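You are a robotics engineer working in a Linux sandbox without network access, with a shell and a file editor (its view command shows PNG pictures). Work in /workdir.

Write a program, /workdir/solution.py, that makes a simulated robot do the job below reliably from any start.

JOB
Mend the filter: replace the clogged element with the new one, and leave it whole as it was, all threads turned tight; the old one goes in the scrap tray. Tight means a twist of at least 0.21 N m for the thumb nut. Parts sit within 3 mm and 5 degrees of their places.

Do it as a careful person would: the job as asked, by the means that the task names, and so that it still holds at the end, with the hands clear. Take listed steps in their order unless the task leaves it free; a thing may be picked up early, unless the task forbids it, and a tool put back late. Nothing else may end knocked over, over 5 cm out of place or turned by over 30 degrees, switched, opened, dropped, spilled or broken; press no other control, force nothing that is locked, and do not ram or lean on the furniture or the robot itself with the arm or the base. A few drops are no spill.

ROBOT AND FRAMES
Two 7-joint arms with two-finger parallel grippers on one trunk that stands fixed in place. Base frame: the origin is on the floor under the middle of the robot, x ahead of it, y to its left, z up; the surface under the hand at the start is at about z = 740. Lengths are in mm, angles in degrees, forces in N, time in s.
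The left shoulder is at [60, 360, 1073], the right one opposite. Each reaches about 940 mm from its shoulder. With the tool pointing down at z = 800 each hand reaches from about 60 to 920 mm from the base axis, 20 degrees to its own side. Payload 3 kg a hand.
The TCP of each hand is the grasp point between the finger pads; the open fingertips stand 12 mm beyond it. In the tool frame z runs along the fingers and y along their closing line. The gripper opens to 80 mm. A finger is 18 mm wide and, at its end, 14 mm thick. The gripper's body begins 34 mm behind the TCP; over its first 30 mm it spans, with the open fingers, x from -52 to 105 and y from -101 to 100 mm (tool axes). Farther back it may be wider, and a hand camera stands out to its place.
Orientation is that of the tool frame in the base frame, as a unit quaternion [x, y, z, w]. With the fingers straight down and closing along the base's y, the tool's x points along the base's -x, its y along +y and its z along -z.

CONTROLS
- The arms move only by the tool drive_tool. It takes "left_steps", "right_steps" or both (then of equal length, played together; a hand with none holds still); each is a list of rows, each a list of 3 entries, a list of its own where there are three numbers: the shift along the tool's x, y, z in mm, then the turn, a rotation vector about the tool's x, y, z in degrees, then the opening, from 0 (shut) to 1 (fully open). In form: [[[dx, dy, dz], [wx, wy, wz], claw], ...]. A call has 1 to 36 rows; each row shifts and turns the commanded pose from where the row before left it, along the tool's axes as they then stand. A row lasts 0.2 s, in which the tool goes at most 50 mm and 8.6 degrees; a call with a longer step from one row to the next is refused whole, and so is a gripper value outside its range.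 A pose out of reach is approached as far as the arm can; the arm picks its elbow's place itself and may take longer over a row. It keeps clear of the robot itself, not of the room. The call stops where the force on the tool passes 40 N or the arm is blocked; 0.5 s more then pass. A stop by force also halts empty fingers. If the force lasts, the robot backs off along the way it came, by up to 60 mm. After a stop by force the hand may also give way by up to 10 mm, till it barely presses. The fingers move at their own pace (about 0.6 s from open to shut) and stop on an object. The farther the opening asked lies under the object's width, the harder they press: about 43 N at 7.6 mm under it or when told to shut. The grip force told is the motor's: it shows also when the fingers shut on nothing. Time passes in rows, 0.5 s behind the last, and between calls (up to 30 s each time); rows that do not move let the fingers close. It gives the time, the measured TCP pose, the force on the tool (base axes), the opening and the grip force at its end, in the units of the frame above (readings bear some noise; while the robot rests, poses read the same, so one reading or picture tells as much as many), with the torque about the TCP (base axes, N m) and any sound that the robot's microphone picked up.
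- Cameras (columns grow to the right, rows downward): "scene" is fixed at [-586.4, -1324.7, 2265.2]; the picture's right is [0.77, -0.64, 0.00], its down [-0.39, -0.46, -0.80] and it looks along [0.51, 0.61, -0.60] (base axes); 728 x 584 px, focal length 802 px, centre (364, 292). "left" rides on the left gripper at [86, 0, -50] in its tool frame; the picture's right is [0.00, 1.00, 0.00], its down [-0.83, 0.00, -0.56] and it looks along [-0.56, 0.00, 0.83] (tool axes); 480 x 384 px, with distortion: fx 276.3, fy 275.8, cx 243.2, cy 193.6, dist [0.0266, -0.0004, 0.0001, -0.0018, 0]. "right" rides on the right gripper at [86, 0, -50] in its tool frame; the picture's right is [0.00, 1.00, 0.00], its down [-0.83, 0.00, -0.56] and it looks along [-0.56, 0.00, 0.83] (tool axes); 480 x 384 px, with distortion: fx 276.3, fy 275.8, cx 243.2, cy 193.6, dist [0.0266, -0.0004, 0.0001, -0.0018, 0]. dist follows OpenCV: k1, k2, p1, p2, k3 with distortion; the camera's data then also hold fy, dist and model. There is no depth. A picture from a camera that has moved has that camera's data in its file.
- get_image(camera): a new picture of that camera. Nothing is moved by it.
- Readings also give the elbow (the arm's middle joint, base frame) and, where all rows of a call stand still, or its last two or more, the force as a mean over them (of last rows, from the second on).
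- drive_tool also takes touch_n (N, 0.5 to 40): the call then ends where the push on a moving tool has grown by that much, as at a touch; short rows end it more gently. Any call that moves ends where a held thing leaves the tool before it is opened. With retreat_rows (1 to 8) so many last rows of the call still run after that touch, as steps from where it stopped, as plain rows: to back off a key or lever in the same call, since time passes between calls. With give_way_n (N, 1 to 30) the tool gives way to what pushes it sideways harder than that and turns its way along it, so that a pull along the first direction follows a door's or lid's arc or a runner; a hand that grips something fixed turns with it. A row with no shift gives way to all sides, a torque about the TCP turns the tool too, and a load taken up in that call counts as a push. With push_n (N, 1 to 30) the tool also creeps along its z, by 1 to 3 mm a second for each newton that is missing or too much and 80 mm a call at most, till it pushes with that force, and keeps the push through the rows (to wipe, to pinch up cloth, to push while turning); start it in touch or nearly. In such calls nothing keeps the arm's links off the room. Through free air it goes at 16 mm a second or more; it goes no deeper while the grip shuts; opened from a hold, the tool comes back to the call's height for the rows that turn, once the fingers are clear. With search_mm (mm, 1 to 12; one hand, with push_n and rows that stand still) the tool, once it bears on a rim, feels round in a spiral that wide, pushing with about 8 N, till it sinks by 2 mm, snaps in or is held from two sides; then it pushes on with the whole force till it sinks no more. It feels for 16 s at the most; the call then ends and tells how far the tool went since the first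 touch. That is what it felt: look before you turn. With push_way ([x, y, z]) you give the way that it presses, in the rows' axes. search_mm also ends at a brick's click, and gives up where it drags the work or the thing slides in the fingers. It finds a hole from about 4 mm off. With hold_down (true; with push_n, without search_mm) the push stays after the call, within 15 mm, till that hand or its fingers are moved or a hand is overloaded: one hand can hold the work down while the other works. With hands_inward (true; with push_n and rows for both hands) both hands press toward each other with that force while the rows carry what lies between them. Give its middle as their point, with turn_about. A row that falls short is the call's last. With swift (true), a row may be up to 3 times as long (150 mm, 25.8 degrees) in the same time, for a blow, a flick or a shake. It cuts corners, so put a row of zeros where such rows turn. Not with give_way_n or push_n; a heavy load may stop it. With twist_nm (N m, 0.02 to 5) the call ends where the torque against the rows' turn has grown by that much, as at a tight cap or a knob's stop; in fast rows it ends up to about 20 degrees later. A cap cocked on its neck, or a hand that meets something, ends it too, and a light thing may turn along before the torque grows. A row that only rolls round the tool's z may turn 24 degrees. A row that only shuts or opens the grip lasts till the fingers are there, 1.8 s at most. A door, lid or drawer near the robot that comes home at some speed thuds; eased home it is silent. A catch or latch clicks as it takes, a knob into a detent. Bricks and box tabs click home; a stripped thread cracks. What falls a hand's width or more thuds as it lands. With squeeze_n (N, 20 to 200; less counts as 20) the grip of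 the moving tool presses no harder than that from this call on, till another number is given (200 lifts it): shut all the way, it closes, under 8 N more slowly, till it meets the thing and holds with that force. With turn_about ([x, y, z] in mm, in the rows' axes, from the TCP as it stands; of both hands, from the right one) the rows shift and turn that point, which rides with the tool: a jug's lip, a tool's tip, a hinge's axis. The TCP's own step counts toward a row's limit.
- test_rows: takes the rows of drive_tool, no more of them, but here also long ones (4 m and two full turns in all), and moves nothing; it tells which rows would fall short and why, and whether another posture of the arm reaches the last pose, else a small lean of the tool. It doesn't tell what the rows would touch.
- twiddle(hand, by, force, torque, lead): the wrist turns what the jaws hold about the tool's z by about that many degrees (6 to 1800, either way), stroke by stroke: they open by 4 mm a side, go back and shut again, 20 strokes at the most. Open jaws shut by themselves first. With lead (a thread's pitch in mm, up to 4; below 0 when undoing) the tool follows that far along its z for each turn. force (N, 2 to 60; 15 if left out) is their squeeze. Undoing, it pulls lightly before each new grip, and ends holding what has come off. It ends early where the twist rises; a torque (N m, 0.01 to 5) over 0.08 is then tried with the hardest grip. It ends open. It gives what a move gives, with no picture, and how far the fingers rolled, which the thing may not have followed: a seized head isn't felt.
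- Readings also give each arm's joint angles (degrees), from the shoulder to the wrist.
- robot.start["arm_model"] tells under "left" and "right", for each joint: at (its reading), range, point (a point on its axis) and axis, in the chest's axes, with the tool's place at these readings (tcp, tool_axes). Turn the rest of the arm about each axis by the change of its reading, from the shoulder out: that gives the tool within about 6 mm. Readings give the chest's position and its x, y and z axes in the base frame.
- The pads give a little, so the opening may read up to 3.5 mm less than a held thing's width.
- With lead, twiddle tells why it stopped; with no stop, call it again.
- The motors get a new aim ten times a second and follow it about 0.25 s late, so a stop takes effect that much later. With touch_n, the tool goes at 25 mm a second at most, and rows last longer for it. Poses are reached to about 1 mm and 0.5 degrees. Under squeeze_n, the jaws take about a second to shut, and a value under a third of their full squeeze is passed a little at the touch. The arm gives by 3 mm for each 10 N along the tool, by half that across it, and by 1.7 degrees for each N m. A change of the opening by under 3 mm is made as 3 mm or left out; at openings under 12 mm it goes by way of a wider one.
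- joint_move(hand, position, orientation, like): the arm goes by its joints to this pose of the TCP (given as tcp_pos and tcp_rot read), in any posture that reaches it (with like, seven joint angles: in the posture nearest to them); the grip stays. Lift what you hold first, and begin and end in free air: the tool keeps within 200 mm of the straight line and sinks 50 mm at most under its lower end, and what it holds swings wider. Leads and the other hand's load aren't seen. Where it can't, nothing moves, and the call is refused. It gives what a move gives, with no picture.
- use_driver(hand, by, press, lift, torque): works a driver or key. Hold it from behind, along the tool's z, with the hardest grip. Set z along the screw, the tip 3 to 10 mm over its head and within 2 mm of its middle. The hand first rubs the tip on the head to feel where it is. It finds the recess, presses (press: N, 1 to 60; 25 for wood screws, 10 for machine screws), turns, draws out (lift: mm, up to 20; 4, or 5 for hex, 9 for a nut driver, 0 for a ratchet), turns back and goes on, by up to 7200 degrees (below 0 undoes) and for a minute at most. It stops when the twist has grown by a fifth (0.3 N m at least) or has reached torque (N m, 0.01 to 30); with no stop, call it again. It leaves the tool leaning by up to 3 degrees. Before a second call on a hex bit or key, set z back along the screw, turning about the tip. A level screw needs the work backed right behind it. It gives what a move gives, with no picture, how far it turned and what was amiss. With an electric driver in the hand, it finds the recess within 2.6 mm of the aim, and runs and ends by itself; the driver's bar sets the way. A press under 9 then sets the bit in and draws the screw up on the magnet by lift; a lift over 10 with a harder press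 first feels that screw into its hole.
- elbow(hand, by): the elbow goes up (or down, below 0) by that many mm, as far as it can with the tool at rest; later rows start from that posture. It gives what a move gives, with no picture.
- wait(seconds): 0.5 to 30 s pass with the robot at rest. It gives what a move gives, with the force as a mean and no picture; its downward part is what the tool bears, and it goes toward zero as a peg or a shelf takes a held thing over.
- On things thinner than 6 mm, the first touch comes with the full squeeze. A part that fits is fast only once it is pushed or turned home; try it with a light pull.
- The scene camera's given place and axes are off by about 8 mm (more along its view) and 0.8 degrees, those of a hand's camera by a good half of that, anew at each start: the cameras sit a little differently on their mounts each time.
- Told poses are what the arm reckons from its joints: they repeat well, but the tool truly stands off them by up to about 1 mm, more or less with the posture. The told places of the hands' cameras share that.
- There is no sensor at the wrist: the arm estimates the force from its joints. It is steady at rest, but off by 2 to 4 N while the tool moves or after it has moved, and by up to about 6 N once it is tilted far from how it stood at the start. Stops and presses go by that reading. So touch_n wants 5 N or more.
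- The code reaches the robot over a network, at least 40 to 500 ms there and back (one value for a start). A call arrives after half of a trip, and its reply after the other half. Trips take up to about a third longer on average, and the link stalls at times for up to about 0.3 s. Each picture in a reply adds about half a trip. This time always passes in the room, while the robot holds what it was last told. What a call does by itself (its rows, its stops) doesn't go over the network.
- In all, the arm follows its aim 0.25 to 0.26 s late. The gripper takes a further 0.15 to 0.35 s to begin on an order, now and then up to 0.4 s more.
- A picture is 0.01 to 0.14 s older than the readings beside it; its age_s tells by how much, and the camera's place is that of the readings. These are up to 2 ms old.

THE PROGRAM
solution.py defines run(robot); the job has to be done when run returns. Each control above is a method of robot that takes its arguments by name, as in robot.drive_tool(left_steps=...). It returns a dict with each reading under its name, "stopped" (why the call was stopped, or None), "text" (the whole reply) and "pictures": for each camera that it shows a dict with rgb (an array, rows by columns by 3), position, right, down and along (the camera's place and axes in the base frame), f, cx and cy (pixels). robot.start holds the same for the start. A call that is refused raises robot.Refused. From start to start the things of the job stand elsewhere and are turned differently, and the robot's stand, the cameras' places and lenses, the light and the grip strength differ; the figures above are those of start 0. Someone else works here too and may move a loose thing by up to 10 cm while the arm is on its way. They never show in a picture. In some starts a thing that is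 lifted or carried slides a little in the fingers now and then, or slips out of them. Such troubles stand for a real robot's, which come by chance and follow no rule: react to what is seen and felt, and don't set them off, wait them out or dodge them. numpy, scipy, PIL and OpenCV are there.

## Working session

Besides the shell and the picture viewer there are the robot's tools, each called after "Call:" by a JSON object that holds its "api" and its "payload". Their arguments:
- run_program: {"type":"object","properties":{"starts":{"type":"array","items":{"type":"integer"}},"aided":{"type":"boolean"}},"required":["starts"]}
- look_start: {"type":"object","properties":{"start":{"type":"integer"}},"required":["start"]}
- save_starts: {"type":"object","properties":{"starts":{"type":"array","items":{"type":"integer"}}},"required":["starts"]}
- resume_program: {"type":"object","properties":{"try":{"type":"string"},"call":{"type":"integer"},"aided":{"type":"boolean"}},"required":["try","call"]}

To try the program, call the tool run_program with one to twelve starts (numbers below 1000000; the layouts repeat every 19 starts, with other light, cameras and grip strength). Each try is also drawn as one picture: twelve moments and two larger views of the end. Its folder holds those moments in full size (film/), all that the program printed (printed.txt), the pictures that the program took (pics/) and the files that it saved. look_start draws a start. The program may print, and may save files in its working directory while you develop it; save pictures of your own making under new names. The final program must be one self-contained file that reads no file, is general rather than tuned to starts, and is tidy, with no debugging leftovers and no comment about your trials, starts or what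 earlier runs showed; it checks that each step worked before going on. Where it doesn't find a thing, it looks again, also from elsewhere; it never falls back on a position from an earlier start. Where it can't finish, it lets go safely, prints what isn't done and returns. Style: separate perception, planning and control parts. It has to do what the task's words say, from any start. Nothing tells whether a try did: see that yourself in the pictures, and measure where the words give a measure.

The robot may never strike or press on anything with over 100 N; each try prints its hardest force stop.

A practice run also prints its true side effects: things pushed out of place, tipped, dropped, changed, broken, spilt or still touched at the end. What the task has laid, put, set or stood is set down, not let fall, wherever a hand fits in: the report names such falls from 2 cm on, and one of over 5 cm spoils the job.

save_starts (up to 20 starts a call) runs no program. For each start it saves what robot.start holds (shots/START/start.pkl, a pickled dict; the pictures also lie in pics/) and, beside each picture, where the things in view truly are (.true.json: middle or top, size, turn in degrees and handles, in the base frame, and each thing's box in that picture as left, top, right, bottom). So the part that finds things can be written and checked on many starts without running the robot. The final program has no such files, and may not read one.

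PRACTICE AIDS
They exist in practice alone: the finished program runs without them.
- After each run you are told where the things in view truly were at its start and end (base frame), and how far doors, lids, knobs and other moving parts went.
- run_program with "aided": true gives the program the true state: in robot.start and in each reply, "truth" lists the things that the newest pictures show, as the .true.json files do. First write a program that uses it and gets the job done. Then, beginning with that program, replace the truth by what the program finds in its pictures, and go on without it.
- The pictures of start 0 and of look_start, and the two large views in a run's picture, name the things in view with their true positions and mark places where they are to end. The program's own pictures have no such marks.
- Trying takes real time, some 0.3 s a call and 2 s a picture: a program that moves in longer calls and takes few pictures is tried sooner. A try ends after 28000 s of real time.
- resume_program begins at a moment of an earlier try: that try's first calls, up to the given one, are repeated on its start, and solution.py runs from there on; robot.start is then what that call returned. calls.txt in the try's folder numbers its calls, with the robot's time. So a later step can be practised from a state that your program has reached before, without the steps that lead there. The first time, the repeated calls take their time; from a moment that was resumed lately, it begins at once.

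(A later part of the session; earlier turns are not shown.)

```bash
cd /workdir && cat src/c_plan.py src/d_ctl.py
```

```text
# --------------------------------------------------------------------------- planning

TOOL_DOWN = np.diag([-1.0, 1.0, -1.0])
ROLL_RANGE = (-185, 95)     # hand's yaw against its bearing from the shoulder, within the last joint's range
HAND_BOXES = np.array([[[-52, -102, -110], [34, 102, -34]],
                       [[34, -36, -110], [107, 36, -34]],
                       [[34, -36, -110], [126, 36, -52]],
                       [[-60, -60, -290], [60, 60, -110]]], float)
FILTER_BASE = Thing("filter base", [Piece(circle(74, 64), 0, 28, "dark"), Piece(circle(45), 28, 47, "dark")])
ROD = Thing("rod", [Piece(circle(3, 4), 47, ROD_TIP, "light")])


@dataclass
class Aim:
    """A place for the TCP. The hand leans by tilt toward the bearing yaw, its camera uppermost."""
    at: np.ndarray
    yaw: float
    tilt: float = 0.0

    @property
    def pose(self):
        return Pose(self.at, turn("z", self.yaw) @ TOOL_DOWN @ turn("y", self.tilt))

    def shifted(self, by):
        return Aim(self.at + by, self.yaw, self.tilt)

    def at_least(self, height):
        return self.shifted(UP * max(0, height - self.at[2]))

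    def steps_to(self, other, length, angle):
        swing = np.hypot(other.yaw - self.yaw, other.tilt - self.tilt)
        count = int(np.ceil(max(np.linalg.norm(other.at - self.at) / length, swing / angle, 1)))
        return [Aim(self.at + (other.at - self.at) * s, self.yaw + (other.yaw - self.yaw) * s,
                    self.tilt + (other.tilt - self.tilt) * s) for s in np.arange(1, count + 1) / count]


def steps_through(aims, length, angle):
    return [step for a, b in zip(aims, aims[1:]) for step in a.steps_to(b, length, angle)]


class Chain:
    """The arm's joints: tells whether it can follow a path with room left in every joint."""

    def __init__(self, model, chest):
        self.rest, self.limits = np.array(model["at"]), np.array(model["range"])
        self.points, self.axes = chest.place(model["point"]), unit(np.array(model["axis"]) @ chest.axes.T)
        self.tool = chest @ Pose(np.array(model["tcp"]), np.array(model["tool_axes"]).T)

    def bearing(self, at):
        return float(np.degrees(np.arctan2(at[1] - self.points[0, 1], at[0] - self.points[0, 0])))

    def stretch(self, aim):
        """How far the wrist is from the shoulder at an aim, as a share of the arm's length."""
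        shoulder, wrist = aim.pose.inverse().place(self.points[0]), self.tool.inverse().place(self.points[4])
        length = np.linalg.norm(self.points[[0, 4]] - self.points[3], axis=1).sum()
        return np.hypot(np.hypot(*shoulder[:2]) - np.hypot(*wrist[:2]), shoulder[2] - wrist[2]) / length

    def forward(self, joints):
        spins = Rotation.from_rotvec(self.axes * np.radians(joints - self.rest)[:, None]).as_matrix()
        link, points, axes = Pose(np.zeros(3)), [], []
        for point, axis, spin in zip(self.points, self.axes, spins):
            points.append(link.place(point))
            axes.append(link.axes @ axis)
            link = link @ Pose(point - spin @ point, spin)
        return link @ self.tool, np.array(points), np.array(axes)

    def room(self, joints):
        return np.minimum(joints - self.limits[:, 0], self.limits[:, 1] - joints)

    def follow(self, joints, aims):
        """The places of the joints at each aim, or None where the arm would run into a limit."""
        least, places = np.minimum(self.room(joints) - 3, 10), []
        for aim in aims:
            goal = aim.pose
            for _ in range(8):
                tool, points, axes = self.forward(joints)
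                miss = np.r_[(goal.at - tool.at) / 300, Rotation.from_matrix(goal.axes @ tool.axes.T).as_rotvec()]
                if np.linalg.norm(miss) < 0.004:
                    break
                rates = np.vstack([np.cross(axes, tool.at - points).T / 300, axes.T])
                joints = joints + np.degrees(rates.T @ np.linalg.solve(rates @ rates.T + 1e-3 * np.eye(6), miss))
            if np.linalg.norm(miss) >= 0.004 or (self.room(joints) < least).any():
                return None
            places.append(points)
        return places


def surface(thing, pose):
    """Points on the surface of a thing."""
    points = []
    for piece in thing.pieces:
        if not piece.hollow:
            heights = np.linspace(piece.low, piece.high, int((piece.high - piece.low) / 10) + 2)
            shares = [] if thing is TRAY else np.arange(0, 1, 14 / np.abs(piece.ring).max())
            layers = [(1, z) for z in heights] + [(s, z) for s in shares for z in (piece.low, piece.high)]
            points += [np.c_[piece.ring * share, np.full(len(piece.ring), z)] for share, z in layers]
    return pose.place(np.vstack(points))


def finger_boxes(opening):
    half = opening / 2
    boxes = np.array([[[-9, half, -10], [9, half + 15, 12]], [[-11, half, -34], [11, half + 27, -10]]])
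    return np.vstack([boxes, boxes * [1, -1, 1]])


def box_distance(points, boxes):
    beyond = np.abs(points[:, None] - boxes.mean(axis=1)) - np.abs(boxes[:, 1] - boxes[:, 0]) / 2
    distances = np.linalg.norm(np.maximum(beyond, 0), axis=-1) + np.minimum(beyond.max(axis=-1), 0)
    return float(distances.min(initial=99))


def lowest_corner(tool, boxes):
    return float(tool.at[2] + (boxes * tool.axes[2]).min(axis=1).sum(axis=1).min())


def clearance(tool, opening, cloud, load=None):
    """The room between obstacle points and the hand, or the thing that it holds, less a margin."""
    local = tool.inverse().place(cloud)
    local = local[(np.abs(local - [0, 0, -90]) < [170, 150, 240]).all(axis=1)]
    room = min(box_distance(local, HAND_BOXES) - 6, 3 * (box_distance(local, finger_boxes(opening)) - 1))
    if load:
        thing, held = load
        own = held.inverse().place(local)
        beside = np.hypot(own[:, 0], own[:, 1]) - thing.radius
        beyond = np.abs(own[:, 2] - thing.height / 2) - thing.height / 2
        room = min(room, np.maximum(beside, beyond).min(initial=99) - 15)
    return room


class Scene:
    """Where the filter's rod meets the bench, and where each thing was last seen."""

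    def __init__(self):
        self.rod = None
        self.places = {}
        self.bare = None    # spots of the bench that are clear of all else

    @property
    def bench(self):
        return self.rod[2]

    def around_rod(self, thing):
        pose = self.places[thing]
        return gap_xy(pose.at, self.rod) < 10 and pose.lean < 15 and pose.at[2] < self.bench + ROD_TIP + 3

    def in_tray(self, thing):
        middle = self.places[TRAY].inverse().place(self.places[thing].place(UP * thing.height / 2))
        return bool((np.abs(middle[:2]) < TRAY.pieces[0].ring.max(axis=0) - 12).all() and middle[2] < 45)

    def possible(self, thing, pose):
        """Whether a thing could be there: not inside another one, and not behind the leaflet."""
        middle = pose.place(UP * thing.height / 2)
        if middle[2] < self.bench + 40 and gap_xy(middle, self.rod) < 45 + min(thing.radius, thing.height / 2) - 5:
            return False
        if LEAFLET in self.places and thing is not LEAFLET:
            on_sheet = self.places[LEAFLET].inverse().place(middle)
            if on_sheet[2] < 5 and abs(on_sheet[1]) < LEAFLET.pieces[0].ring[:, 1].max():
                return False
        twin = self.places.get({OLD: NEW, NEW: OLD}.get(thing))
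        return twin is None or np.linalg.norm(twin.place(UP * thing.height / 2) - middle) > 35

    def cloud(self, *without):
        """Points on everything that is known to be in the way."""
        if self.rod is None:
            return np.zeros((0, 3))
        things = {**self.places, FILTER_BASE: Pose(self.rod), ROD: Pose(self.rod)}
        return np.vstack([surface(thing, pose) for thing, pose in things.items() if thing not in without])


class Planner:
    """Chooses poses of the hand and routes to them."""

    def __init__(self, chain, scene):
        self.chain, self.scene = chain, scene

    def yaws(self, at, only=None, rolls=ROLL_RANGE):
        low, high = self.chain.bearing(at) + np.array(rolls)
        if only is None:
            return np.arange(low, high + 1, 14)
        return [yaw for yaw in only + 360 * np.arange(-2, 3) if low - 8 <= yaw <= high + 8]

    def over_bench(self, aim, opening):
        tool, bench = aim.pose, self.scene.bench
        return lowest_corner(tool, HAND_BOXES) > bench + 5 and lowest_corner(tool, finger_boxes(opening)) > bench + 1

    def room(self, aim, opening, cloud):
        """The least clearance of the hand on its way straight down to an aim."""
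        if self.scene.rod is not None and not self.over_bench(aim, opening):
            return -99
        return min(clearance(aim.shifted(UP * rise).pose, opening, cloud) for rise in (0, 40, 90))

    def cost(self, aim, opening, cloud, yaw):
        """Low for an aim that is roomy, well within reach and near the present yaw."""
        stretch = self.chain.stretch(aim)
        room = self.room(aim, opening, cloud) if stretch < 0.985 else -99
        roll = aim.yaw - self.chain.bearing(aim.at)
        cost = 0.1 * abs(aim.yaw - yaw) + 0.05 * abs(roll - np.mean(ROLL_RANGE)) + 400 * max(stretch - 0.92, 0)
        return cost - 2 * min(room, 12) if room > -3 else np.inf

    def ranked(self, aims, opening, cloud, yaw):
        return cheapest(aims, [self.cost(aim, opening, cloud, yaw) for aim in aims])

    def crossings(self, start, goal):
        """Ways between two aims: straight, with the hand upright between them, and drawn in."""
        yield [start, goal]
        if abs(start.tilt) + abs(goal.tilt) > 10:
            yield [start, Aim(start.at, start.yaw), Aim(goal.at, goal.yaw), goal]
        inward = [aim.shifted(unit((self.chain.points[0] - aim.at) * [1, 1, 0]) * 130) for aim in (start, goal)]
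        yield [start, *inward, goal]

    def route(self, start, joints, goal, opening, load=None, then=None):
        """The lowest clear way to a goal (and on down to then) that the arm can follow, or None."""
        if self.chain.stretch(goal) > 0.99:
            return None
        cloud = self.scene.cloud(load[0]) if load else self.scene.cloud()
        lowest = min(start.at[2], goal.at[2])
        for crossing in self.crossings(start, goal):
            for level in np.arange(lowest, max(start.at[2], goal.at[2], lowest + 300) + 1, 25):
                across = [aim.at_least(level) for aim in crossing]
                if all(clearance(aim.pose, opening, cloud, load) > 4 for aim in steps_through(across, 20, 10)):
                    way = [start, *across, goal]
                    places = self.chain.follow(joints, steps_through(way + ([then] if then else []), 60, 15))
                    if places and self.forearm_clear(places, cloud):
                        return way[1:]
                    break
        return None

    def forearm_clear(self, places, cloud):
        if self.scene.rod is None:
            return True
        shares = np.array([0, 0.2, 0.4, 0.7])[:, None]
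        forearm = np.vstack([points[4] + (points[3] - points[4]) * shares for points in places])
        lowest = forearm[:, 2].min()
        gaps = np.linalg.norm(forearm[:, None] - cloud[cloud[:, 2] > lowest - 80], axis=-1)
        return lowest > self.scene.bench + 90 and gaps.min(initial=99) > 80

    def grasps(self, thing, pose, on_rod):
        """Groups of aims that take a thing, the handiest group first.

        A thing that lies is taken across its axis, so that tilting the hand stands it up."""
        point = pose.place(UP * grip_of(thing, pose)[0])
        if pose.lean < 6 or on_rod:
            floor = point[2] - 12
            groups = [[Aim(point, yaw, tilt) for yaw in self.yaws(point)]
                      for tilt in (thing.tilts[:1] if on_rod else thing.tilts)]
        else:
            floor = self.scene.bench + 2
            heading = np.degrees(np.arctan2(pose.axes[1, 2], pose.axes[0, 2]))
            ways = [None] if pose.lean > 174 else [heading, heading + 180]
            groups = [[Aim(point, yaw, tilt) for yaw in self.yaws(point, way)]
                      for way in ways for tilt in range(-25, 66, 10)]
            groups = sorted(filter(None, groups),
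                            key=lambda aims: abs(upright_tilt(aims[0].pose.inverse() @ pose) - thing.tilts[0]))
        return [[aim.shifted(UP * max(0, floor - lowest_corner(aim.pose, finger_boxes(0)))) for aim in aims]
                for aims in groups]

    def deliveries(self, thing, held, foot, tilt, rolls=ROLL_RANGE):
        return [aim_to_stand(thing, held, foot, yaw, tilt) for yaw in self.yaws(foot, rolls=rolls)]

    def parking(self, thing):
        """Bare spots of the bench and their costs: low where near the filter and far from other things."""
        scene, spots = self.scene, self.scene.bare
        reach = np.linalg.norm(spots[:, :2] - self.chain.points[0, :2], axis=1)
        costs = np.linalg.norm(spots - scene.rod, axis=1) + np.maximum(400 - reach, 0) + 2 * np.maximum(reach - 680, 0)
        for other, pose in {**scene.places, FILTER_BASE: Pose(scene.rod)}.items():
            if other is not thing:
                gaps = np.linalg.norm(spots[:, None, :2] - surface(other, pose)[:, :2], axis=-1).min(axis=1)
                gaps -= thing.radius
                wanted = 90 if other is LEAFLET or {thing, other} == {COVER, NEW} else 55
                costs += np.where(gaps < 25, np.inf, 3 * np.maximum(wanted - gaps, 0))
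        return [(spots[i], costs[i] / 5) for i in cheapest(range(len(spots)), costs)]


def cheapest(choices, costs):
    return [choices[i] for i in np.argsort(costs) if np.isfinite(costs[i])]


def grip_of(thing, pose):
    """Where along its axis a thing is taken, and its width there."""
    if pose.lean > 30 and thing in (NUT, RETAINER):
        body = thing.pieces[0]
        return (body.low + body.high) / 2, 2 * thing.radius
    if pose.lean > 30 and thing is COVER:
        return thing.height - 6, thing.width
    return thing.grip, thing.width


def upright_tilt(held):
    """The tilt of the hand at which a held thing is upright."""
    return float(np.degrees(np.arctan2(held.axes[0, 2], -held.axes[2, 2])))


def centred(held):
    """A pose in the tool's frame as the shut jaws leave it: its axis midway between them."""
    return Pose(held.at * [1, 0, 1], turn("y", 180 - upright_tilt(held)), held.score)


def aim_to_stand(thing, held, foot, yaw, tilt):
    """The aim at which a held thing's middle is over a point, and its lowest edge on that level."""
    pose = Aim(np.zeros(3), yaw, tilt).pose @ held
    middle = pose.place(UP * thing.height / 2)
    return Aim(foot - [middle[0], middle[1], surface(thing, pose)[:, 2].min()], yaw, tilt)


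def aim_to_see(target, in_tool, yaw, tilt):
    """The aim at which a point lies at a given place in the tool's frame."""
    return Aim(target - Aim(np.zeros(3), yaw, tilt).pose.place(in_tool), yaw, tilt)


# ---------------------------------------------------------------------------- control

FULL_OPENING = 80.0


class Setback(Exception):
    """A step didn't work; a new look and another try may help."""


class Stuck(Exception):
    """The job can't be finished."""


class Arm:
    """Moves one hand and keeps its latest readings."""

    def __init__(self, robot, side):
        self.robot, self.side, self.reply = robot, side, robot.start
        chest = Pose(np.array(robot.start["chest position"]), np.array(robot.start["chest axes"]).T)
        self.chain = Chain(robot.start["arm_model"][side], chest)
        self.told = self.pose
        self.jaws = FULL_OPENING
        self.gripped = None

    def reading(self, name):
        return np.array(self.reply[f"{self.side}_{name}"], float)

    @property
    def pose(self):
        return Pose(self.reading("tcp_pos"), Rotation.from_quat(self.reading("tcp_rot")).as_matrix())

    @property
    def joints(self):
        return self.reading("joint angles")

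    @property
    def opening(self):
        return float(self.reading("opening"))

    @property
    def aim(self):
        axes = self.told.axes
        yaw = np.degrees(np.arctan2(-axes[0, 1], axes[1, 1]))
        yaw += 360 * round((self.joints[6] + self.chain.bearing(self.told.at) - yaw) / 360)
        return Aim(self.told.at, float(yaw), float(np.degrees(np.arctan2(axes[2, 0], -axes[2, 2]))))

    def call(self, control, **arguments):
        """Run a control; tell why it stopped, if it did."""
        try:
            self.reply = getattr(self.robot, control)(**arguments)
        except self.robot.Refused as refusal:
            raise Setback(f"{control} was refused: {refusal}") from refusal
        return self.reply["stopped"] or ""

    def drive(self, poses, **options):
        """Drive through poses, one a row. Tells why it stopped; raises where a held thing is gone."""
        for first in range(0, len(poses), 36):
            rows = []
            for pose in poses[first:first + 36]:
                step, self.told = self.told.inverse() @ pose, pose
                rows.append([step.at.tolist(), np.degrees(Rotation.from_matrix(step.axes).as_rotvec()).tolist(),
                             self.jaws / FULL_OPENING])
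            try:
                stop = self.call("drive_tool", **{f"{self.side}_steps": rows}, **options)
            except Setback:
                self.told = self.pose
                raise
            if not stop and "push_n" not in options and np.linalg.norm(self.pose.at - self.told.at) > 5:
                stop = "fell short"
            self.trust_readings(1.0 if stop or "push_n" in options else 0.25)
            if self.gripped and ("left the tool" in stop or self.opening < self.gripped - 7):
                self.gripped = None
                raise Setback("it slipped out of the fingers")
            if stop:
                return stop
        return ""

    def trust_readings(self, share):
        """Draw the pose that the arm is believed to be told toward the one that it reads."""
        off = self.told.inverse() @ self.pose
        spin = Rotation.from_rotvec(Rotation.from_matrix(off.axes).as_rotvec() * share).as_matrix()
        self.told = self.told @ Pose(off.at * share, spin)

    def travel(self, way, step=40.0):
        """Go through free air by way of some aims, with a pause at each corner."""
        poses, here = [], self.aim
        for aim in way:
            if np.linalg.norm(aim.at - here.at) + abs(aim.yaw - here.yaw) + abs(aim.tilt - here.tilt) > 0.3:
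                poses += poses[-1:] + [between.pose for between in here.steps_to(aim, step, 8)]
                here = aim
        stop = self.drive(poses)
        if stop:
            raise Setback(f"the hand didn't get through: {stop}")

    def feel(self, aim, force=7.0):
        """Go slowly toward an aim; tell whether the hand met something."""
        return bool(self.drive([step.pose for step in self.aim.steps_to(aim, 5, 2)], touch_n=force))

    def rise(self, by, step=25.0):
        self.travel([self.aim.shifted(UP * by)], step)

    def open(self, width=FULL_OPENING):
        self.jaws, self.gripped = min(width, FULL_OPENING), None
        self.drive([self.told] * 2)

    def close(self, width):
        """Shut the jaws; raise unless they stop at the expected width."""
        self.jaws, self.gripped = 0.0, None
        self.drive([self.told] * 2)
        if abs(self.opening - width) > 5:
            raise Setback(f"the jaws closed to {self.opening:.0f} mm, not {width:.0f}")
        self.gripped = self.opening

    def down_in_tool(self):
        return (-self.told.axes[2]).tolist()

    def feel_for_hole(self):
        self.drive([self.told] * 3, push_n=8, search_mm=5, push_way=self.down_in_tool())

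    def roll(self, by, step, **options):
        """Turn the upright hand clockwise as seen from above; tell whether the twist stopped it."""
        aim = self.aim
        rolled = aim.steps_to(Aim(aim.at, aim.yaw - by, aim.tilt), 1, step)
        return "torque" in self.drive([between.pose for between in rolled], **options)

    def twiddle(self, **arguments):
        """Turn a nut stroke by stroke; tell why it stopped."""
        stop = self.call("twiddle", hand=self.side, **arguments)
        self.trust_readings(1.0)
        holds = self.reading("grasp_force") > 5 and self.opening > 10
        self.jaws, self.gripped = (0.0, self.opening) if holds else (self.opening, None)
        return stop

    @property
    def contorted(self):
        return abs(self.joints[2]) > 50 or abs(self.joints[4]) > 70

    def straighten(self):
        """Bring the elbow back into the upright plane through the hand; needs free air around it."""
        aim, joints = self.aim, self.joints
        bearing = self.chain.bearing(aim.at)
        self.call("joint_move", hand=self.side, position=aim.at.tolist(),
                  orientation=Rotation.from_matrix(aim.pose.axes).as_quat().tolist(),
                  like=[-bearing, 0.0, 0.0, joints[3], 0.0, joints[5], aim.yaw - bearing])
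        self.trust_readings(1.0)

    def picture(self):
        return self.robot.get_image(camera=self.side)["pictures"][self.side]
```

```bash
cd /workdir && cat src/e_job.py
```

```text
# ---------------------------------------------------------------------------- the job

BENCH, IN_TRAY, ON_ROD = "on the bench", "in the scrap tray", "on the filter"
STACK = (OLD, NEW, RETAINER, COVER, NUT)
THREAD_START = ROD_TIP - 4
SEEN = 0.4                  # least score of a fit that is believed
SURVEY = ((450, 200, 12), (450, -40, 12), (650, 80, 10), (650, -160, 10), (450, 420, 25), (430, 80, 30))
SIGHTINGS = ((40, 0, (10, 0, 135)), (40, 0, (0, 0, 45)), (85, 0, (20, 35, 75)), (85, 28, (-5, 0, 70)),
             (-10, 0, (20, -35, 75)), (-80, 0, (0, 0, 45)), (-110, 0, (0, 60, 170)),
             (-170, 0, (0, 20, 60)), (-170, 28, (-5, 0, 70)))


class Job:
    def __init__(self, robot):
        self.robot = robot
        self.arm = Arm(robot, "left")
        self.scene = Scene()
        self.plan = Planner(self.arm.chain, self.scene)
        self.mount, self.white, self.overview = Pose(np.zeros(3)), None, []
        self.load = None        # the held thing and its pose in the tool's frame
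        self.hints = {}         # where a thing that is not in the scene was last
        self.left_to_do = [(NUT, BENCH), (COVER, BENCH), (RETAINER, BENCH), (OLD, IN_TRAY),
                           (NEW, ON_ROD), (RETAINER, ON_ROD), (COVER, ON_ROD), (NUT, ON_ROD)]

    def mend(self):
        Arm(self.robot, "right").travel([Aim(np.array([280.0, -540.0, 1250.0]), -35)])
        self.find_filter()
        self.find_the_rest()
        while self.left_to_do:
            self.bring(*self.left_to_do[0])
            self.left_to_do.pop(0)
        self.tighten()

    # looking

    def look(self):
        return View(self.arm.picture(), self.arm.pose, self.arm.opening, self.mount, self.white)

    def go(self, aims, hover=0.0):
        """Go to the first aim that can be reached, or so far above it; tell which, or None."""
        for aim in aims:
            way = self.plan.route(self.arm.aim, self.arm.joints, aim.shifted(UP * hover), self.arm.jaws,
                                  self.load, aim)
            if way:
                self.arm.travel(way)
                return aim
        return None

    def straighten(self):
        """Undo the drift of the elbow, high above everything."""
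        if self.arm.contorted and not self.load:
            here = self.arm.aim
            high = here.at_least(self.scene.bench + 360)
            if self.go([Aim(high.at, here.yaw), Aim(self.scene.rod + [0, 100, 360], here.yaw)]):
                self.arm.straighten()

    def look_at(self, target, distance, rolls):
        """Pictures of a point from several sides."""
        views = []
        self.straighten()
        for roll in rolls:
            yaw = self.arm.chain.bearing(target) + roll
            aims = [aim_to_see(target, (86 - 0.47 * d, 0, 0.88 * d - 50), yaw + off, 0)
                    for d in (distance, distance + 80) for off in (0, -25, 25, -50, 50)]
            if self.go(aims):
                views.append(self.look())
        return views

    def find_filter(self):
        """Find the thumb nut, and by its hole the rod and the camera's true place on the hand."""
        for x, y, tilt in SURVEY:
            if self.go([Aim(np.array([x, y, 1190.0]), 0, tilt)]):
                self.overview.append(self.look())
            if len(self.overview) >= 2:
                fits = spatial_poses(NUT, self.overview[-3:], [600, 0, 910], (360, 400, 60), upright=True)
                if fits and fits[0].score > SEEN and self.calibrate(fits[0].at):
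                    return
        raise Stuck("the filter wasn't found")

    def calibrate(self, nut):
        sightings = []
        for roll, tilt, in_tool in SIGHTINGS:
            aim = aim_to_see(nut + UP * NUT.height, in_tool, self.arm.chain.bearing(nut) + roll, tilt)
            if self.go([aim]):
                view = self.look()
                sight = sight_of_hole(view, nut)
                if sight is not None:
                    sightings.append((view, sight))
                elif not sightings:
                    return False
        if len(sightings) < 5:
            return False
        mount, nut, misfit = solve_mount(sightings, nut)
        if misfit > 0.6:
            return False
        self.mount, self.scene.rod = mount, nut - UP * NUT.seat
        self.scene.places = {thing: Pose(self.scene.rod + UP * thing.seat) for thing in STACK if thing is not NEW}
        for view in self.overview:
            view.remount(mount)
        self.white = bench_colour(self.overview, self.scene.rod)
        for view in self.overview:
            view.remount(mount, self.white)
        return True

    def find_the_rest(self):
        rod = self.scene.rod
        wanted = [(LEAFLET, [280, 0, 0], (220, 300), 16), (TRAY, [0, 0, 0], (300, 350), 10),
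                  (NEW, [0, 0, 0], (300, 400), 5)]
        for shift, roll in (((0, 170, 0), 30), ((40, -120, 0), -30), ((0, 0, 0), -150), ((-150, 100, 0), 30)):
            self.overview += self.look_at(rod + shift, 430, [roll])
            for thing, offset, half, step in wanted:
                if thing not in self.scene.places:
                    fits = resting_poses(thing, self.overview[-3:], rod + offset, half, step=step)
                    self.believe(thing, fits)
            if all(thing in self.scene.places for thing, *_ in wanted):
                break
        spots = grid(rod + [40, 220, 0], (100, 220, 0), 20)
        self.scene.bare = spots[bare_bench(self.overview, spots, 35)]
        for thing in (TRAY, NEW):
            if thing not in self.scene.places:
                raise Stuck(f"the {thing.name} wasn't found")

    def believe(self, thing, fits, least=SEEN):
        """Enter the best fit that is good and possible in the scene; tell whether there was one."""
        fits = [fit for fit in fits if fit.score > least and self.scene.possible(thing, fit)]
        if fits:
            self.scene.places[thing] = max(fits, key=lambda fit: fit.score)
        return bool(fits)

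    def see_again(self, thing, pose):
        """Check in a new picture that a thing is about where it should be, and note just where."""
        self.scene.places.pop(thing, None)
        self.hints[thing] = pose.at
        views = [self.look()]
        if gap_xy(pose.at, self.scene.rod) < 10 and pose.lean < 15 and thing.play < 1:
            fits = pose_on_rod(thing, views, self.scene.rod)
        else:
            slack = (8, 8, 0.1, 0.1, 0.1, 0.1) if pose.lean < 1 else (8, 8, 1, 2, 2, 10)
            fits = [refine(thing.pieces, pose, views, slack, (8, 5, 3, 2, 1.5), pivot=thing.height / 2)]
        if not self.believe(thing, fits):
            raise Setback("it isn't where it should be")
        return self.scene.places[thing]

    def candidates(self, thing, views, near, half):
        scene = self.scene
        fits = resting_poses(thing, views, [near[0], near[1], scene.bench], (half, half))
        if gap_xy(near, scene.places[TRAY].at) < half + 70:
            fits += resting_poses(thing, views, scene.places[TRAY].at + UP * TRAY_FLOOR, (65, 65))
        if gap_xy(near, scene.rod) < half + 40:
            fits += pose_on_rod(thing, views, scene.rod)
        return [fit for fit in fits if scene.possible(thing, fit)]

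    def search(self, thing):
        """Look for a thing, first where it was last and then all over the bench."""
        rod = self.scene.rod
        last = np.array([*self.hints[thing][:2], self.scene.bench + 30])
        sweep = [(last, 330, 200)] * 2 + [(rod + [x, y, 30], 430, 280) for x, y in
                                          ((0, 0), (0, 300), (-200, 100), (0, 600), (200, 350), (-200, 450))]
        for centre, distance, half in sweep:
            views = self.look_at(centre, distance, (30, -70))
            fits = [fit for view in views for fit in self.candidates(thing, [view], centre, half)]
            if len(views) > 1:
                fits += spatial_poses(thing, views, centre + UP * 60, (half, half, 90))
            fits = [fit for fit in fits if fit.score > 0.3 and self.scene.possible(thing, fit)]
            tried = []
            for fit in sorted(fits, key=lambda fit: -fit.score):
                middle = fit.place(UP * thing.height / 2)
                if len(tried) < 2 and all(gap_xy(middle, other) > 50 for other in tried):
                    tried.append(middle)
                    if self.inspect(thing, middle):
                        return
        raise Stuck(f"the {thing.name} is lost")

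    def inspect(self, thing, near):
        """Settle from close views how a thing lies."""
        views = self.look_at(near, 270, (-70, 40))
        if len(views) < 2:
            return False
        fits = self.candidates(thing, views, near, 70)
        for fit in spatial_poses(thing, views, near, (70, 70, 60)):
            fit.score -= 0.06
            fits.append(fit)
        return self.believe(thing, fits)

    # handling

    def arrived(self, thing, goal):
        scene, pose = self.scene, self.scene.places[thing]
        if goal == IN_TRAY:
            return scene.in_tray(thing)
        height = pose.at[2] - scene.bench
        if goal == BENCH:
            return pose.lean < 3 and height < 3 and not scene.in_tray(thing)
        highest = THREAD_START + 2 if thing is NUT else thing.seat + 2.2
        return scene.around_rod(thing) and gap_xy(pose.at, scene.rod) < 2 and height < highest

    def bring(self, thing, goal):
        """Take a thing to its goal, whatever happens to it on the way, and see that it is there."""
        hitches = 0
        for _ in range(16):
            try:
                if not self.load:
                    if thing not in self.scene.places:
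                        self.search(thing)
                    if self.arrived(thing, goal):
                        return
                    self.pick(thing)
                    hitches = 0
                put = {BENCH: self.put_on_bench, IN_TRAY: self.put_in_tray, ON_ROD: self.put_on_rod}[goal]
                if not (hitches < 2 and put(thing)) and not self.put_on_bench(thing):
                    raise Stuck(f"there is no room to set the {thing.name} down")
            except Setback as why:
                print(f"{thing.name}: {why}")
                hitches += 1
                self.back_off(thing)
        raise Stuck(f"the {thing.name} couldn't be put {goal}")

    def back_off(self, thing):
        """After a setback: rise, and forget the thing's place unless it is still held."""
        for _ in range(2):
            try:
                if not self.arm.gripped:
                    if self.load:
                        self.hints[thing], self.load = self.arm.pose.at, None
                    elif thing in self.scene.places:
                        self.hints[thing] = self.scene.places.pop(thing).at
                    self.arm.open(max(self.arm.jaws, thing.width + 14))
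                level = self.scene.bench + ROD_TIP + 30 + (thing.grip if self.load else 0)
                self.arm.travel([self.arm.aim.at_least(level)], 15)
                return
            except Setback as why:
                print(f"{thing.name}: {why}")

    def obstacles(self, at_rod, *known):
        """At the rod, the grips of the parts are known to fit the rod and the other parts on it."""
        stacked = [thing for thing in STACK if thing in self.scene.places and self.scene.around_rod(thing)]
        return self.scene.cloud(*known, *([ROD, *stacked] if at_rod else []))

    def approach(self, thing):
        """Bring the open jaws around a thing; tell how wide it is between them."""
        arm, scene, pose = self.arm, self.scene, self.scene.places[thing]
        on_rod, width = scene.around_rod(thing), grip_of(thing, pose)[1]
        cloud = self.obstacles(on_rod, thing if pose.lean < 6 else None)
        self.straighten()
        hover = max(70, scene.bench + ROD_TIP + 30 - pose.at[2] - thing.grip) if on_rod else 70
        for aims in self.plan.grasps(thing, pose, on_rod):
            for arm.jaws in (min(width + 30, FULL_OPENING), width + 12):
                grasp = self.go(self.plan.ranked(aims, arm.jaws, cloud, arm.aim.yaw), hover)
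                if grasp:
                    seen = self.see_again(thing, pose)
                    moved = seen.place(UP * thing.grip) - pose.place(UP * thing.grip)
                    if np.linalg.norm(moved) > 3 and gap_xy(self.see_again(thing, seen).at, seen.at) > 1:
                        raise Setback("it is moving")
                    grasp = grasp.shifted(moved)
                    arm.travel([grasp.shifted(UP * 45)])
                    if arm.feel(grasp, 10) and arm.pose.at[2] > grasp.at[2] + 3:
                        raise Setback("the hand met something on its way down")
                    return width
        raise Stuck(f"the hand can't get at the {thing.name}")

    def pick(self, thing):
        arm, scene = self.arm, self.scene
        width = self.approach(thing)
        on_rod = scene.around_rod(thing)
        held = centred(arm.pose.inverse() @ scene.places[thing])
        if thing is NUT and on_rod:
            self.unscrew()
        arm.close(width)
        self.load = (thing, held)
        del scene.places[thing]
        foot = (arm.pose @ held).at[2] - scene.bench
        arm.rise(max(ROD_TIP + 30 - foot, 20) if on_rod else 40, 15 if on_rod else 25)

    def unscrew(self):
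        for _ in range(6):
            self.arm.twiddle(by=-1800, force=30, lead=-1.0)
            if self.arm.gripped:
                return
        raise Setback("it hasn't come off")

    def check_hold(self, foot, aim):
        """Look how the held thing sits in the fingers; the aim that then stands it on a point."""
        thing, held = self.load
        seen = centred(pose_in_hand(thing, held, self.look()))
        self.load = (thing, seen)
        return aim_to_stand(thing, seen, foot, aim.yaw, aim.tilt + upright_tilt(seen) - upright_tilt(held))

    def let_go(self, rise):
        """Open and rise; tell where the thing should now be."""
        (thing, held), arm = self.load, self.arm
        pose = arm.pose @ held
        self.hints[thing], self.load = pose.at, None
        arm.open(arm.opening + 14)
        arm.rise(rise)
        return pose

    def set_down(self, thing, foot, aim):
        aim = self.check_hold(foot, aim)
        self.arm.travel([aim.shifted(UP * 20)])
        if not self.arm.feel(aim.shifted(-UP * 12)):
            raise Setback("nothing bears it")
        pose = self.let_go(75)
        if pose.lean < 10:
            self.see_again(thing, Pose(np.array([pose.at[0], pose.at[1], foot[2]])))

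    def put_on_bench(self, thing):
        arm, held, cloud = self.arm, self.load[1], self.obstacles(False)
        spots, tilt = self.plan.parking(thing), upright_tilt(held)
        for spare in np.arange(0, abs(tilt) + 10, 10):
            for some in (spots[:12:3], spots[12:60:8]):
                choices = [(aim, spot, cost + self.plan.cost(aim, arm.opening + 14, cloud, arm.aim.yaw))
                           for spot, cost in some
                           for aim in self.plan.deliveries(thing, held, spot, tilt - np.sign(tilt) * spare)]
                for aim, spot, _ in cheapest(choices, [cost for *_, cost in choices])[:12]:
                    if self.go([aim], 35):
                        self.set_down(thing, spot, aim)
                        return True
        return False

    def put_in_tray(self, thing):
        for _ in range(3):
            tray = self.scene.places[TRAY]
            floor = tray.at + UP * TRAY_FLOOR
            aims = self.plan.deliveries(thing, self.load[1], floor, self.arm.aim.tilt)
            aim = self.go(self.plan.ranked(aims, self.arm.opening + 14, self.obstacles(False), self.arm.aim.yaw), 70)
            if not aim:
                return False
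            if self.tray_has_stayed():
                self.set_down(thing, floor, aim)
                self.tray_has_stayed()
                return True
        raise Setback("the tray doesn't stay in its place")

    def tray_has_stayed(self):
        before = self.scene.places[TRAY].at
        self.believe(TRAY, resting_poses(TRAY, [self.look()], before, (120, 120), step=10))
        return gap_xy(self.scene.places[TRAY].at, before) < 10

    def put_on_rod(self, thing):
        arm, held = self.arm, self.load[1]
        tilt, seat = upright_tilt(held), self.scene.rod + UP * (THREAD_START if thing is NUT else thing.seat)
        if not thing.rod_tilts[0] <= tilt <= thing.rod_tilts[1]:
            return False
        hover = self.scene.bench + ROD_TIP + 30 - seat[2]
        aims = self.plan.deliveries(thing, held, seat, tilt, (-50, 95) if thing is NUT else ROLL_RANGE)
        aim = self.go(self.plan.ranked(aims, arm.opening + 14, self.obstacles(True), arm.aim.yaw), hover)
        if not aim:
            return False
        aim = self.check_hold(seat, aim)
        arm.travel([aim.shifted(UP * (hover - 15))])
        for _ in range(3):
            arm.feel(Aim(np.array([*arm.aim.at[:2], aim.at[2] - 6]), aim.yaw, aim.tilt))
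            if arm.pose.at[2] - aim.at[2] > 1.8:
                arm.feel_for_hole()
            if arm.pose.at[2] - aim.at[2] <= 1.8:
                break
        proud = arm.pose.at[2] - aim.at[2]
        if proud > 10:
            raise Setback("it doesn't go onto the rod")
        if thing is NUT:
            arm.roll(120, 8, push_n=5, push_way=arm.down_in_tool(), twist_nm=0.5)
            if not arm.feel(arm.aim.shifted(UP * 7), 6):
                raise Setback("its thread hasn't caught")
        pose = self.let_go(max(70, self.scene.bench + ROD_TIP + 30 - arm.pose.at[2]))
        if proud <= 1.8:
            self.see_again(thing, Pose(np.array([pose.at[0], pose.at[1], seat[2]])))
        return True

    def tighten(self):
        """Screw the nut down, prove the twist with a slow stroke, and see that it is as low as before."""
        arm = self.arm
        for _ in range(5):
            try:
                self.bring(NUT, ON_ROD)
                self.approach(NUT)
                if not any("twist" in arm.twiddle(by=1800, force=20, lead=1.0, torque=0.3) for _ in range(6)):
                    raise Setback("it isn't down yet")
                arm.open(NUT.width + 14)
                if arm.aim.yaw - arm.chain.bearing(arm.aim.at) < ROLL_RANGE[0] + 40:
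                    arm.roll(-72, 8)
                arm.close(NUT.width)
                tight = arm.roll(25, 0.7, twist_nm=0.45)
                arm.open(NUT.width + 14)
                arm.rise(70)
                height = self.see_again(NUT, self.scene.places[NUT]).at[2] - self.scene.bench
                if tight and height > NUT.seat + 2:
                    raise Stuck("the nut is tight, but higher than it was")
                if tight:
                    return
            except Setback as why:
                print(f"{NUT.name}: {why}")
                arm.gripped = None
                self.back_off(NUT)
        raise Stuck("the nut didn't get tight")

    def leave(self):
        """Set down what is still held, open the jaws and lift the hand clear."""
        if self.load and self.arm.gripped:
            try:
                if not self.put_on_bench(self.load[0]):
                    self.arm.feel(Aim(np.array([*self.arm.aim.at[:2], self.scene.bench]),
                                      self.arm.aim.yaw, self.arm.aim.tilt))
            except Setback as why:
                print(why)
        self.arm.open(self.arm.opening + 14)
        if self.scene.rod is not None:
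            self.arm.travel([self.arm.aim.at_least(self.scene.bench + ROD_TIP + 150)])


def run(robot):
    job = Job(robot)
    try:
        job.mend()
        print("The filter is mended, and the clogged element is in the scrap tray.")
    except (Stuck, Setback) as why:
        steps = [f"{thing.name} {goal}" for thing, goal in job.left_to_do] + ["thumb nut tight"]
        print(f"Stopped: {why}. Not done: {', '.join(steps)}.")
    try:
        job.leave()
    except Setback as why:
        print(f"The hand isn't clear: {why}")
```

```bash
cd /workdir && ls dev runs | head -80; cat build.sh brief.sh mock.sh; cat dev/wrap.py dev/rv.py dev/ed.py dev/hands.py dev/t_leaf.py
```

```text
dev:
ed.py
hands.py
layouts.pkl
layouts.py
mock.py
mounts.pkl
rv.py
t_cal.py
t_col.py
t_ik.py
t_kin.py
t_leaf.py
t_see.py
t_see2.py
t_see3.py
t_see4.py
wrap.py
x1.py
x10.py
x2.py
x3.py
x4.py
x5.py
x6.py
x7.py
x8.py
x9.py
xlib.py

runs:
002_start1
003_start4
004_start4
005_start4
006_start4
007_start4
008_start4
009_start1
009_start10
009_start15
009_start2
009_start3
009_start4
009_start6
009_start9
010_start0
010_start12
010_start16
010_start17
010_start18
010_start4
010_start5
010_start8
011_start10
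012_start10
013_start10
014_start6
015_start0
015_start1
015_start11
015_start12
015_start15
015_start17
015_start2
015_start3
015_start4
015_start5
015_start8
015_start9
#!/bin/bash
cd /workdir; cat src/a_base.py src/b_see.py src/c_plan.py src/d_ctl.py src/e_job.py > final.py
if [ "$1" = final ]; then cp final.py solution.py; else cat final.py dev/wrap.py $1 > solution.py; fi
python -c "import ast;ast.parse(open('solution.py').read())"; python -m pyflakes final.py 2>/dev/null; wc -l final.py
#!/bin/bash
# brief.sh RUN : the eventful lines of each log
for d in runs/$1*; do echo "== $d"; grep -E "^PRINT|Traceback|blocked|force on the tool passed|overload|joint_|  mount|inhand.*d \[[^]]*[1-9]|False" $d/log.txt | sed -E 's/ e \[[^]]*\]//; s/\{.name.: [^,]*,//; s/.size.: [^]]*\], //; s/, .foot_top.*//' | cut -c1-${2:-170}; done
(python dev/mock.py 0 1 2 3 4 5 6 7 8 9 > /tmp/a.txt 2>&1 &  python dev/mock.py 10 11 12 13 14 15 16 17 18 > /tmp/b.txt 2>&1; wait); cat /tmp/a.txt /tmp/b.txt | sed 's/-0\b/0/g; s#/0##g' | cut -c1-330


# ================= development wrapper
import pickle as _pk, time as _tm, traceback as _tb, builtins as _bi
np.set_printoptions(precision=1, suppress=True, linewidth=200)
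_LOG = open('log.txt', 'w'); _REC = []; _J = {'v': 1}; _CALLS = []
def _log(*a): _bi.print(*a, file=_LOG, flush=True)
def print(*a):
    _log('PRINT', *a)
    if str(a[0]).startswith(('Stopped', 'The ')): _bi.print(*a)
_call = Arm.call
def _c(self, control, **kw):
    s = _call(self, control, **kw); r = self.reply; _J['n'] = _J.get('n', 0) + 1
    o = {k: v for k, v in kw.items() if not k.endswith('steps') and k not in ('push_way', 'hand')}
    ex = [x for x in r['text'].split('\n') if not x.startswith(('left', 'right_', 'chest', 'time', 'stopped'))]
    y = self.pose.axes; _CALLS.append(dict(n=_J['n'], control=control, kw=kw, at=self.pose.at, axes=y, q=self.joints, side=self.side))
    _log('  #%d t%.1f' % (_J['n'], r['time']), control[:5], len(kw.get(self.side + '_steps', [])), o or '', self.pose.at, 'y%.0f t%.0f' % (np.degrees(np.arctan2(-y[0, 1], y[1, 1])), np.degrees(np.arctan2(y[2, 0], -y[2, 2]))), 'e', self.pose.at - self.told.at, 'F', self.reading('force'), 'o', self.opening, 'j', self.joints.round().astype(int).tolist() if _J.get('v') else int(self.joints[6]),
         s.replace('(left hand): ', '').replace("the force on the tool changed by as much as was asked; the commanded pose now lies on the row's line, as far along as the tool got", 'TOUCH').replace('; the commanded pose is now the measured one', '')[:170], *ex)
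    return s
Arm.call = _c
def _pic(self):
    g = self.robot.get_image(camera=self.side); _J['n'] = _J.get('n', 0) + 1
    _J['truth'] = {t['name']: t for t in g.get('truth') or [] if 'centre' in t}
    return g['pictures'][self.side]
Arm.picture = _pic
_NM = {'thumb nut': 'thumb nut', 'cover': 'filter cover', 'retainer': 'element retainer'}
def _tr(thing, pose):
    t = _J.get('truth', {}).get(_NM.get(thing.name, thing.name))
    return '' if not t else 'ERR %s tilt %s' % (pose.place(UP * thing.height / 2) - t['centre'], t['tilt'])
_look = Job.look
def _l(self):
    v = _look(self); _J['job'] = self
    _REC.append(dict(n=_J['n'], pic={k: x for k, x in v.picture.items() if k != 'rgb'}, tool=(v.tool.at, v.tool.axes), opening=v.opening, truth=_J['truth']))
    _log('  #%d look' % _J['n']); return v
Job.look = _l
_bel = Job.believe
def _b(self, thing, fits, least=SEEN):
    ok = _bel(self, thing, fits, least); p = self.scene.places.get(thing)
    _log('  believe', thing.name, ok, *([p.at - self.scene.rod, 'lean %.0f' % p.lean, '%.2f' % p.score, _tr(thing, p)] if ok else []), [(round(f.score, 2), round(f.lean)) for f in sorted(fits, key=lambda f: -f.score)[:4]], *([] if ok else [_J['truth'].get(_NM.get(thing.name, thing.name))]))
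    return ok
Job.believe = _b
_pih = pose_in_hand
def pose_in_hand(thing, held, view):
    r = _pih(thing, held, view)
    _log('  inhand', thing.name, 'd', r.at - held.at, 'tilt %.1f->%.1f' % (upright_tilt(held), upright_tilt(r)), '%.2f' % r.score, _tr(thing, view.tool @ r)); return r
_sm = solve_mount
def solve_mount(s, nut):
    r = _sm(s, nut); _log('  mount', len(s), r[0].at, r[1], '%.2f' % r[2], 'first', nut); return r
def _wrap(name):
    f = getattr(Job, name)
    def g(self, *a):
        _log(name.upper(), *[getattr(x, 'name', x) for x in a if isinstance(x, (Thing, str))]); return f(self, *a)
    setattr(Job, name, g)
for _n in ('bring', 'search', 'inspect', 'approach', 'put_on_rod', 'put_on_bench', 'put_in_tray', 'tighten', 'leave'): _wrap(_n)
_run = run
def run(robot):
    try: _run(robot)
    except Exception: _log(_tb.format_exc()); raise
    finally:
        j = _J.get('job')
        _pk.dump(dict(rec=_REC, calls=_CALLS, start={k: v for k, v in robot.start.items() if k != 'pictures'}, mount=j and (j.mount.at, j.mount.axes), white=j and j.white, rod=j and j.scene.rod), open('rec.pkl', 'wb'))
import pickle,sys,time,glob
exec(open('/workdir/final.py').read())
np.set_printoptions(precision=1,suppress=True,linewidth=170)
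def runviews(run):
    d=f'/workdir/runs/{run}'; R=pickle.load(open(d+'/rec.pkl','rb'))
    fs=[f for f in sorted(glob.glob(d+'/pics/*_left.png'),key=lambda f:int(f.split('/')[-1].split('_')[0])) if not f.endswith('/000_left.png')]
    import json
    P=np.array([json.load(open(f[:-3]+'json'))['position'] for f in fs]); pick=[]; i=0
    for r in R['rec']:
        while np.linalg.norm(P[i]-r['pic']['position'])>0.3: i+=1
        pick.append(fs[i]); i+=1
    fs=pick
    V={}
    for f,r in zip(fs,R['rec']):
        v=View({**r['pic'],'rgb':cv2.imread(f)[...,::-1].copy()},Pose(*r['tool']),r['opening'],Pose(*R['mount']),R['white']); v.truth=r['truth']; v.n=r['n']; V[r['n']]=v
    return V,R['rod']
def draw(v,fits=(),sc=1.5,gain=None):
    im=cv2.resize(v.picture['rgb'],None,fx=sc,fy=sc,interpolation=cv2.INTER_CUBIC); im=np.clip(im*(gain or 150/np.percentile(im,70)),0,255).astype(np.uint8)
    for th,p in fits:
        for pc in th.pieces:
            P,N,W=outline(pc,p.at[None],p.axes[None],v); uv=v.project(P[0][W[0]>0])
            for u in uv:
                if np.isfinite(u).all(): cv2.circle(im,tuple(np.round(((u+.5)*sc-.5)*8).astype(int)),8,(0,255,0),-1,cv2.LINE_AA,3)
    cv2.putText(im,str(v.n),(4,14),0,.5,(255,255,0)); return im
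def sheet(ims,cols,path='/tmp/s.png'):
    ims=list(ims)
    while len(ims)%cols: ims.append(ims[0]*0)
    cv2.imwrite(path,np.vstack([np.hstack(ims[i:i+cols]) for i in range(0,len(ims),cols)])[...,::-1])
A,B,C,D,J='src/a_base.py','src/b_see.py','src/c_plan.py','src/d_ctl.py','src/e_job.py'
def sub(f,a,b):
    s=open(f).read(); assert s.count(a)==1,(f,s.count(a),a); open(f,'w').write(s.replace(a,b))
def between(f,a,b,new):
    s=open(f).read(); i=s.index(a); j=s.index(b,i); open(f,'w').write(s[:i]+new+s[j:])
exec(open('/workdir/dev/rv.py').read())
import re
TH={t.name:t for t in (NUT,COVER,RETAINER,OLD,NEW)}; NM={'cover':'filter cover','retainer':'element retainer'}
def hand_cases(pattern):
    for d in sorted(glob.glob('/workdir/runs/'+pattern)):
        d=d.split('/')[-1]; V,rod=runviews(d); L=open(f'/workdir/runs/{d}/log.txt').read()
        for n,name,tilt in re.findall(r'#(\d+) look\n  inhand (.*?) d \[.*?tilt (\S+)->',L):
            v=V[int(n)]; th=TH[name]; t=v.truth.get(NM.get(name,name))
            if not t or t['tilt']>2 or v.opening<10: continue
            true=v.tool.inverse()@Pose(np.array(t['centre'])-UP*th.height/2)
            yield d,v,th,true
exec(open('dev/rv.py').read())
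for d in sys.argv[1:]:
    V,rod=runviews(d); K=sorted(V); 
    far=[V[n] for n in K if V[n].tool.at[2]>1070 and abs(V[n].opening-80)<1 and n<34]; vs=far[:2]+[v for v in far if v.n>18 and abs(v.tool.at[2]-1078.5)<2][:1]
    T=[v.truth['leaflet'] for v in V.values() if 'leaflet' in v.truth][0]; t=time.time()
    fs=resting_poses(LEAFLET,vs,rod+[280,0,0],(220,300),step=16)
    ft=resting_poses(TRAY,vs,rod,(300,350),step=10)
    print(d,[v.n for v in vs],[(round(f.score,2),(f.at-T['centre']+29.5*unit(f.axes[:,0]*[1,1,0])).round()[:2].tolist(),round(np.degrees(np.arctan2(f.axes[1,0],f.axes[0,0]))-T['yaw']-90)) for f in fs[:3]],[(round(f.score,2),(f.at-rod-[-10,-160,0]).round()[:2].tolist()) for f in ft[:2]],'%.1f'%(time.time()-t))
```

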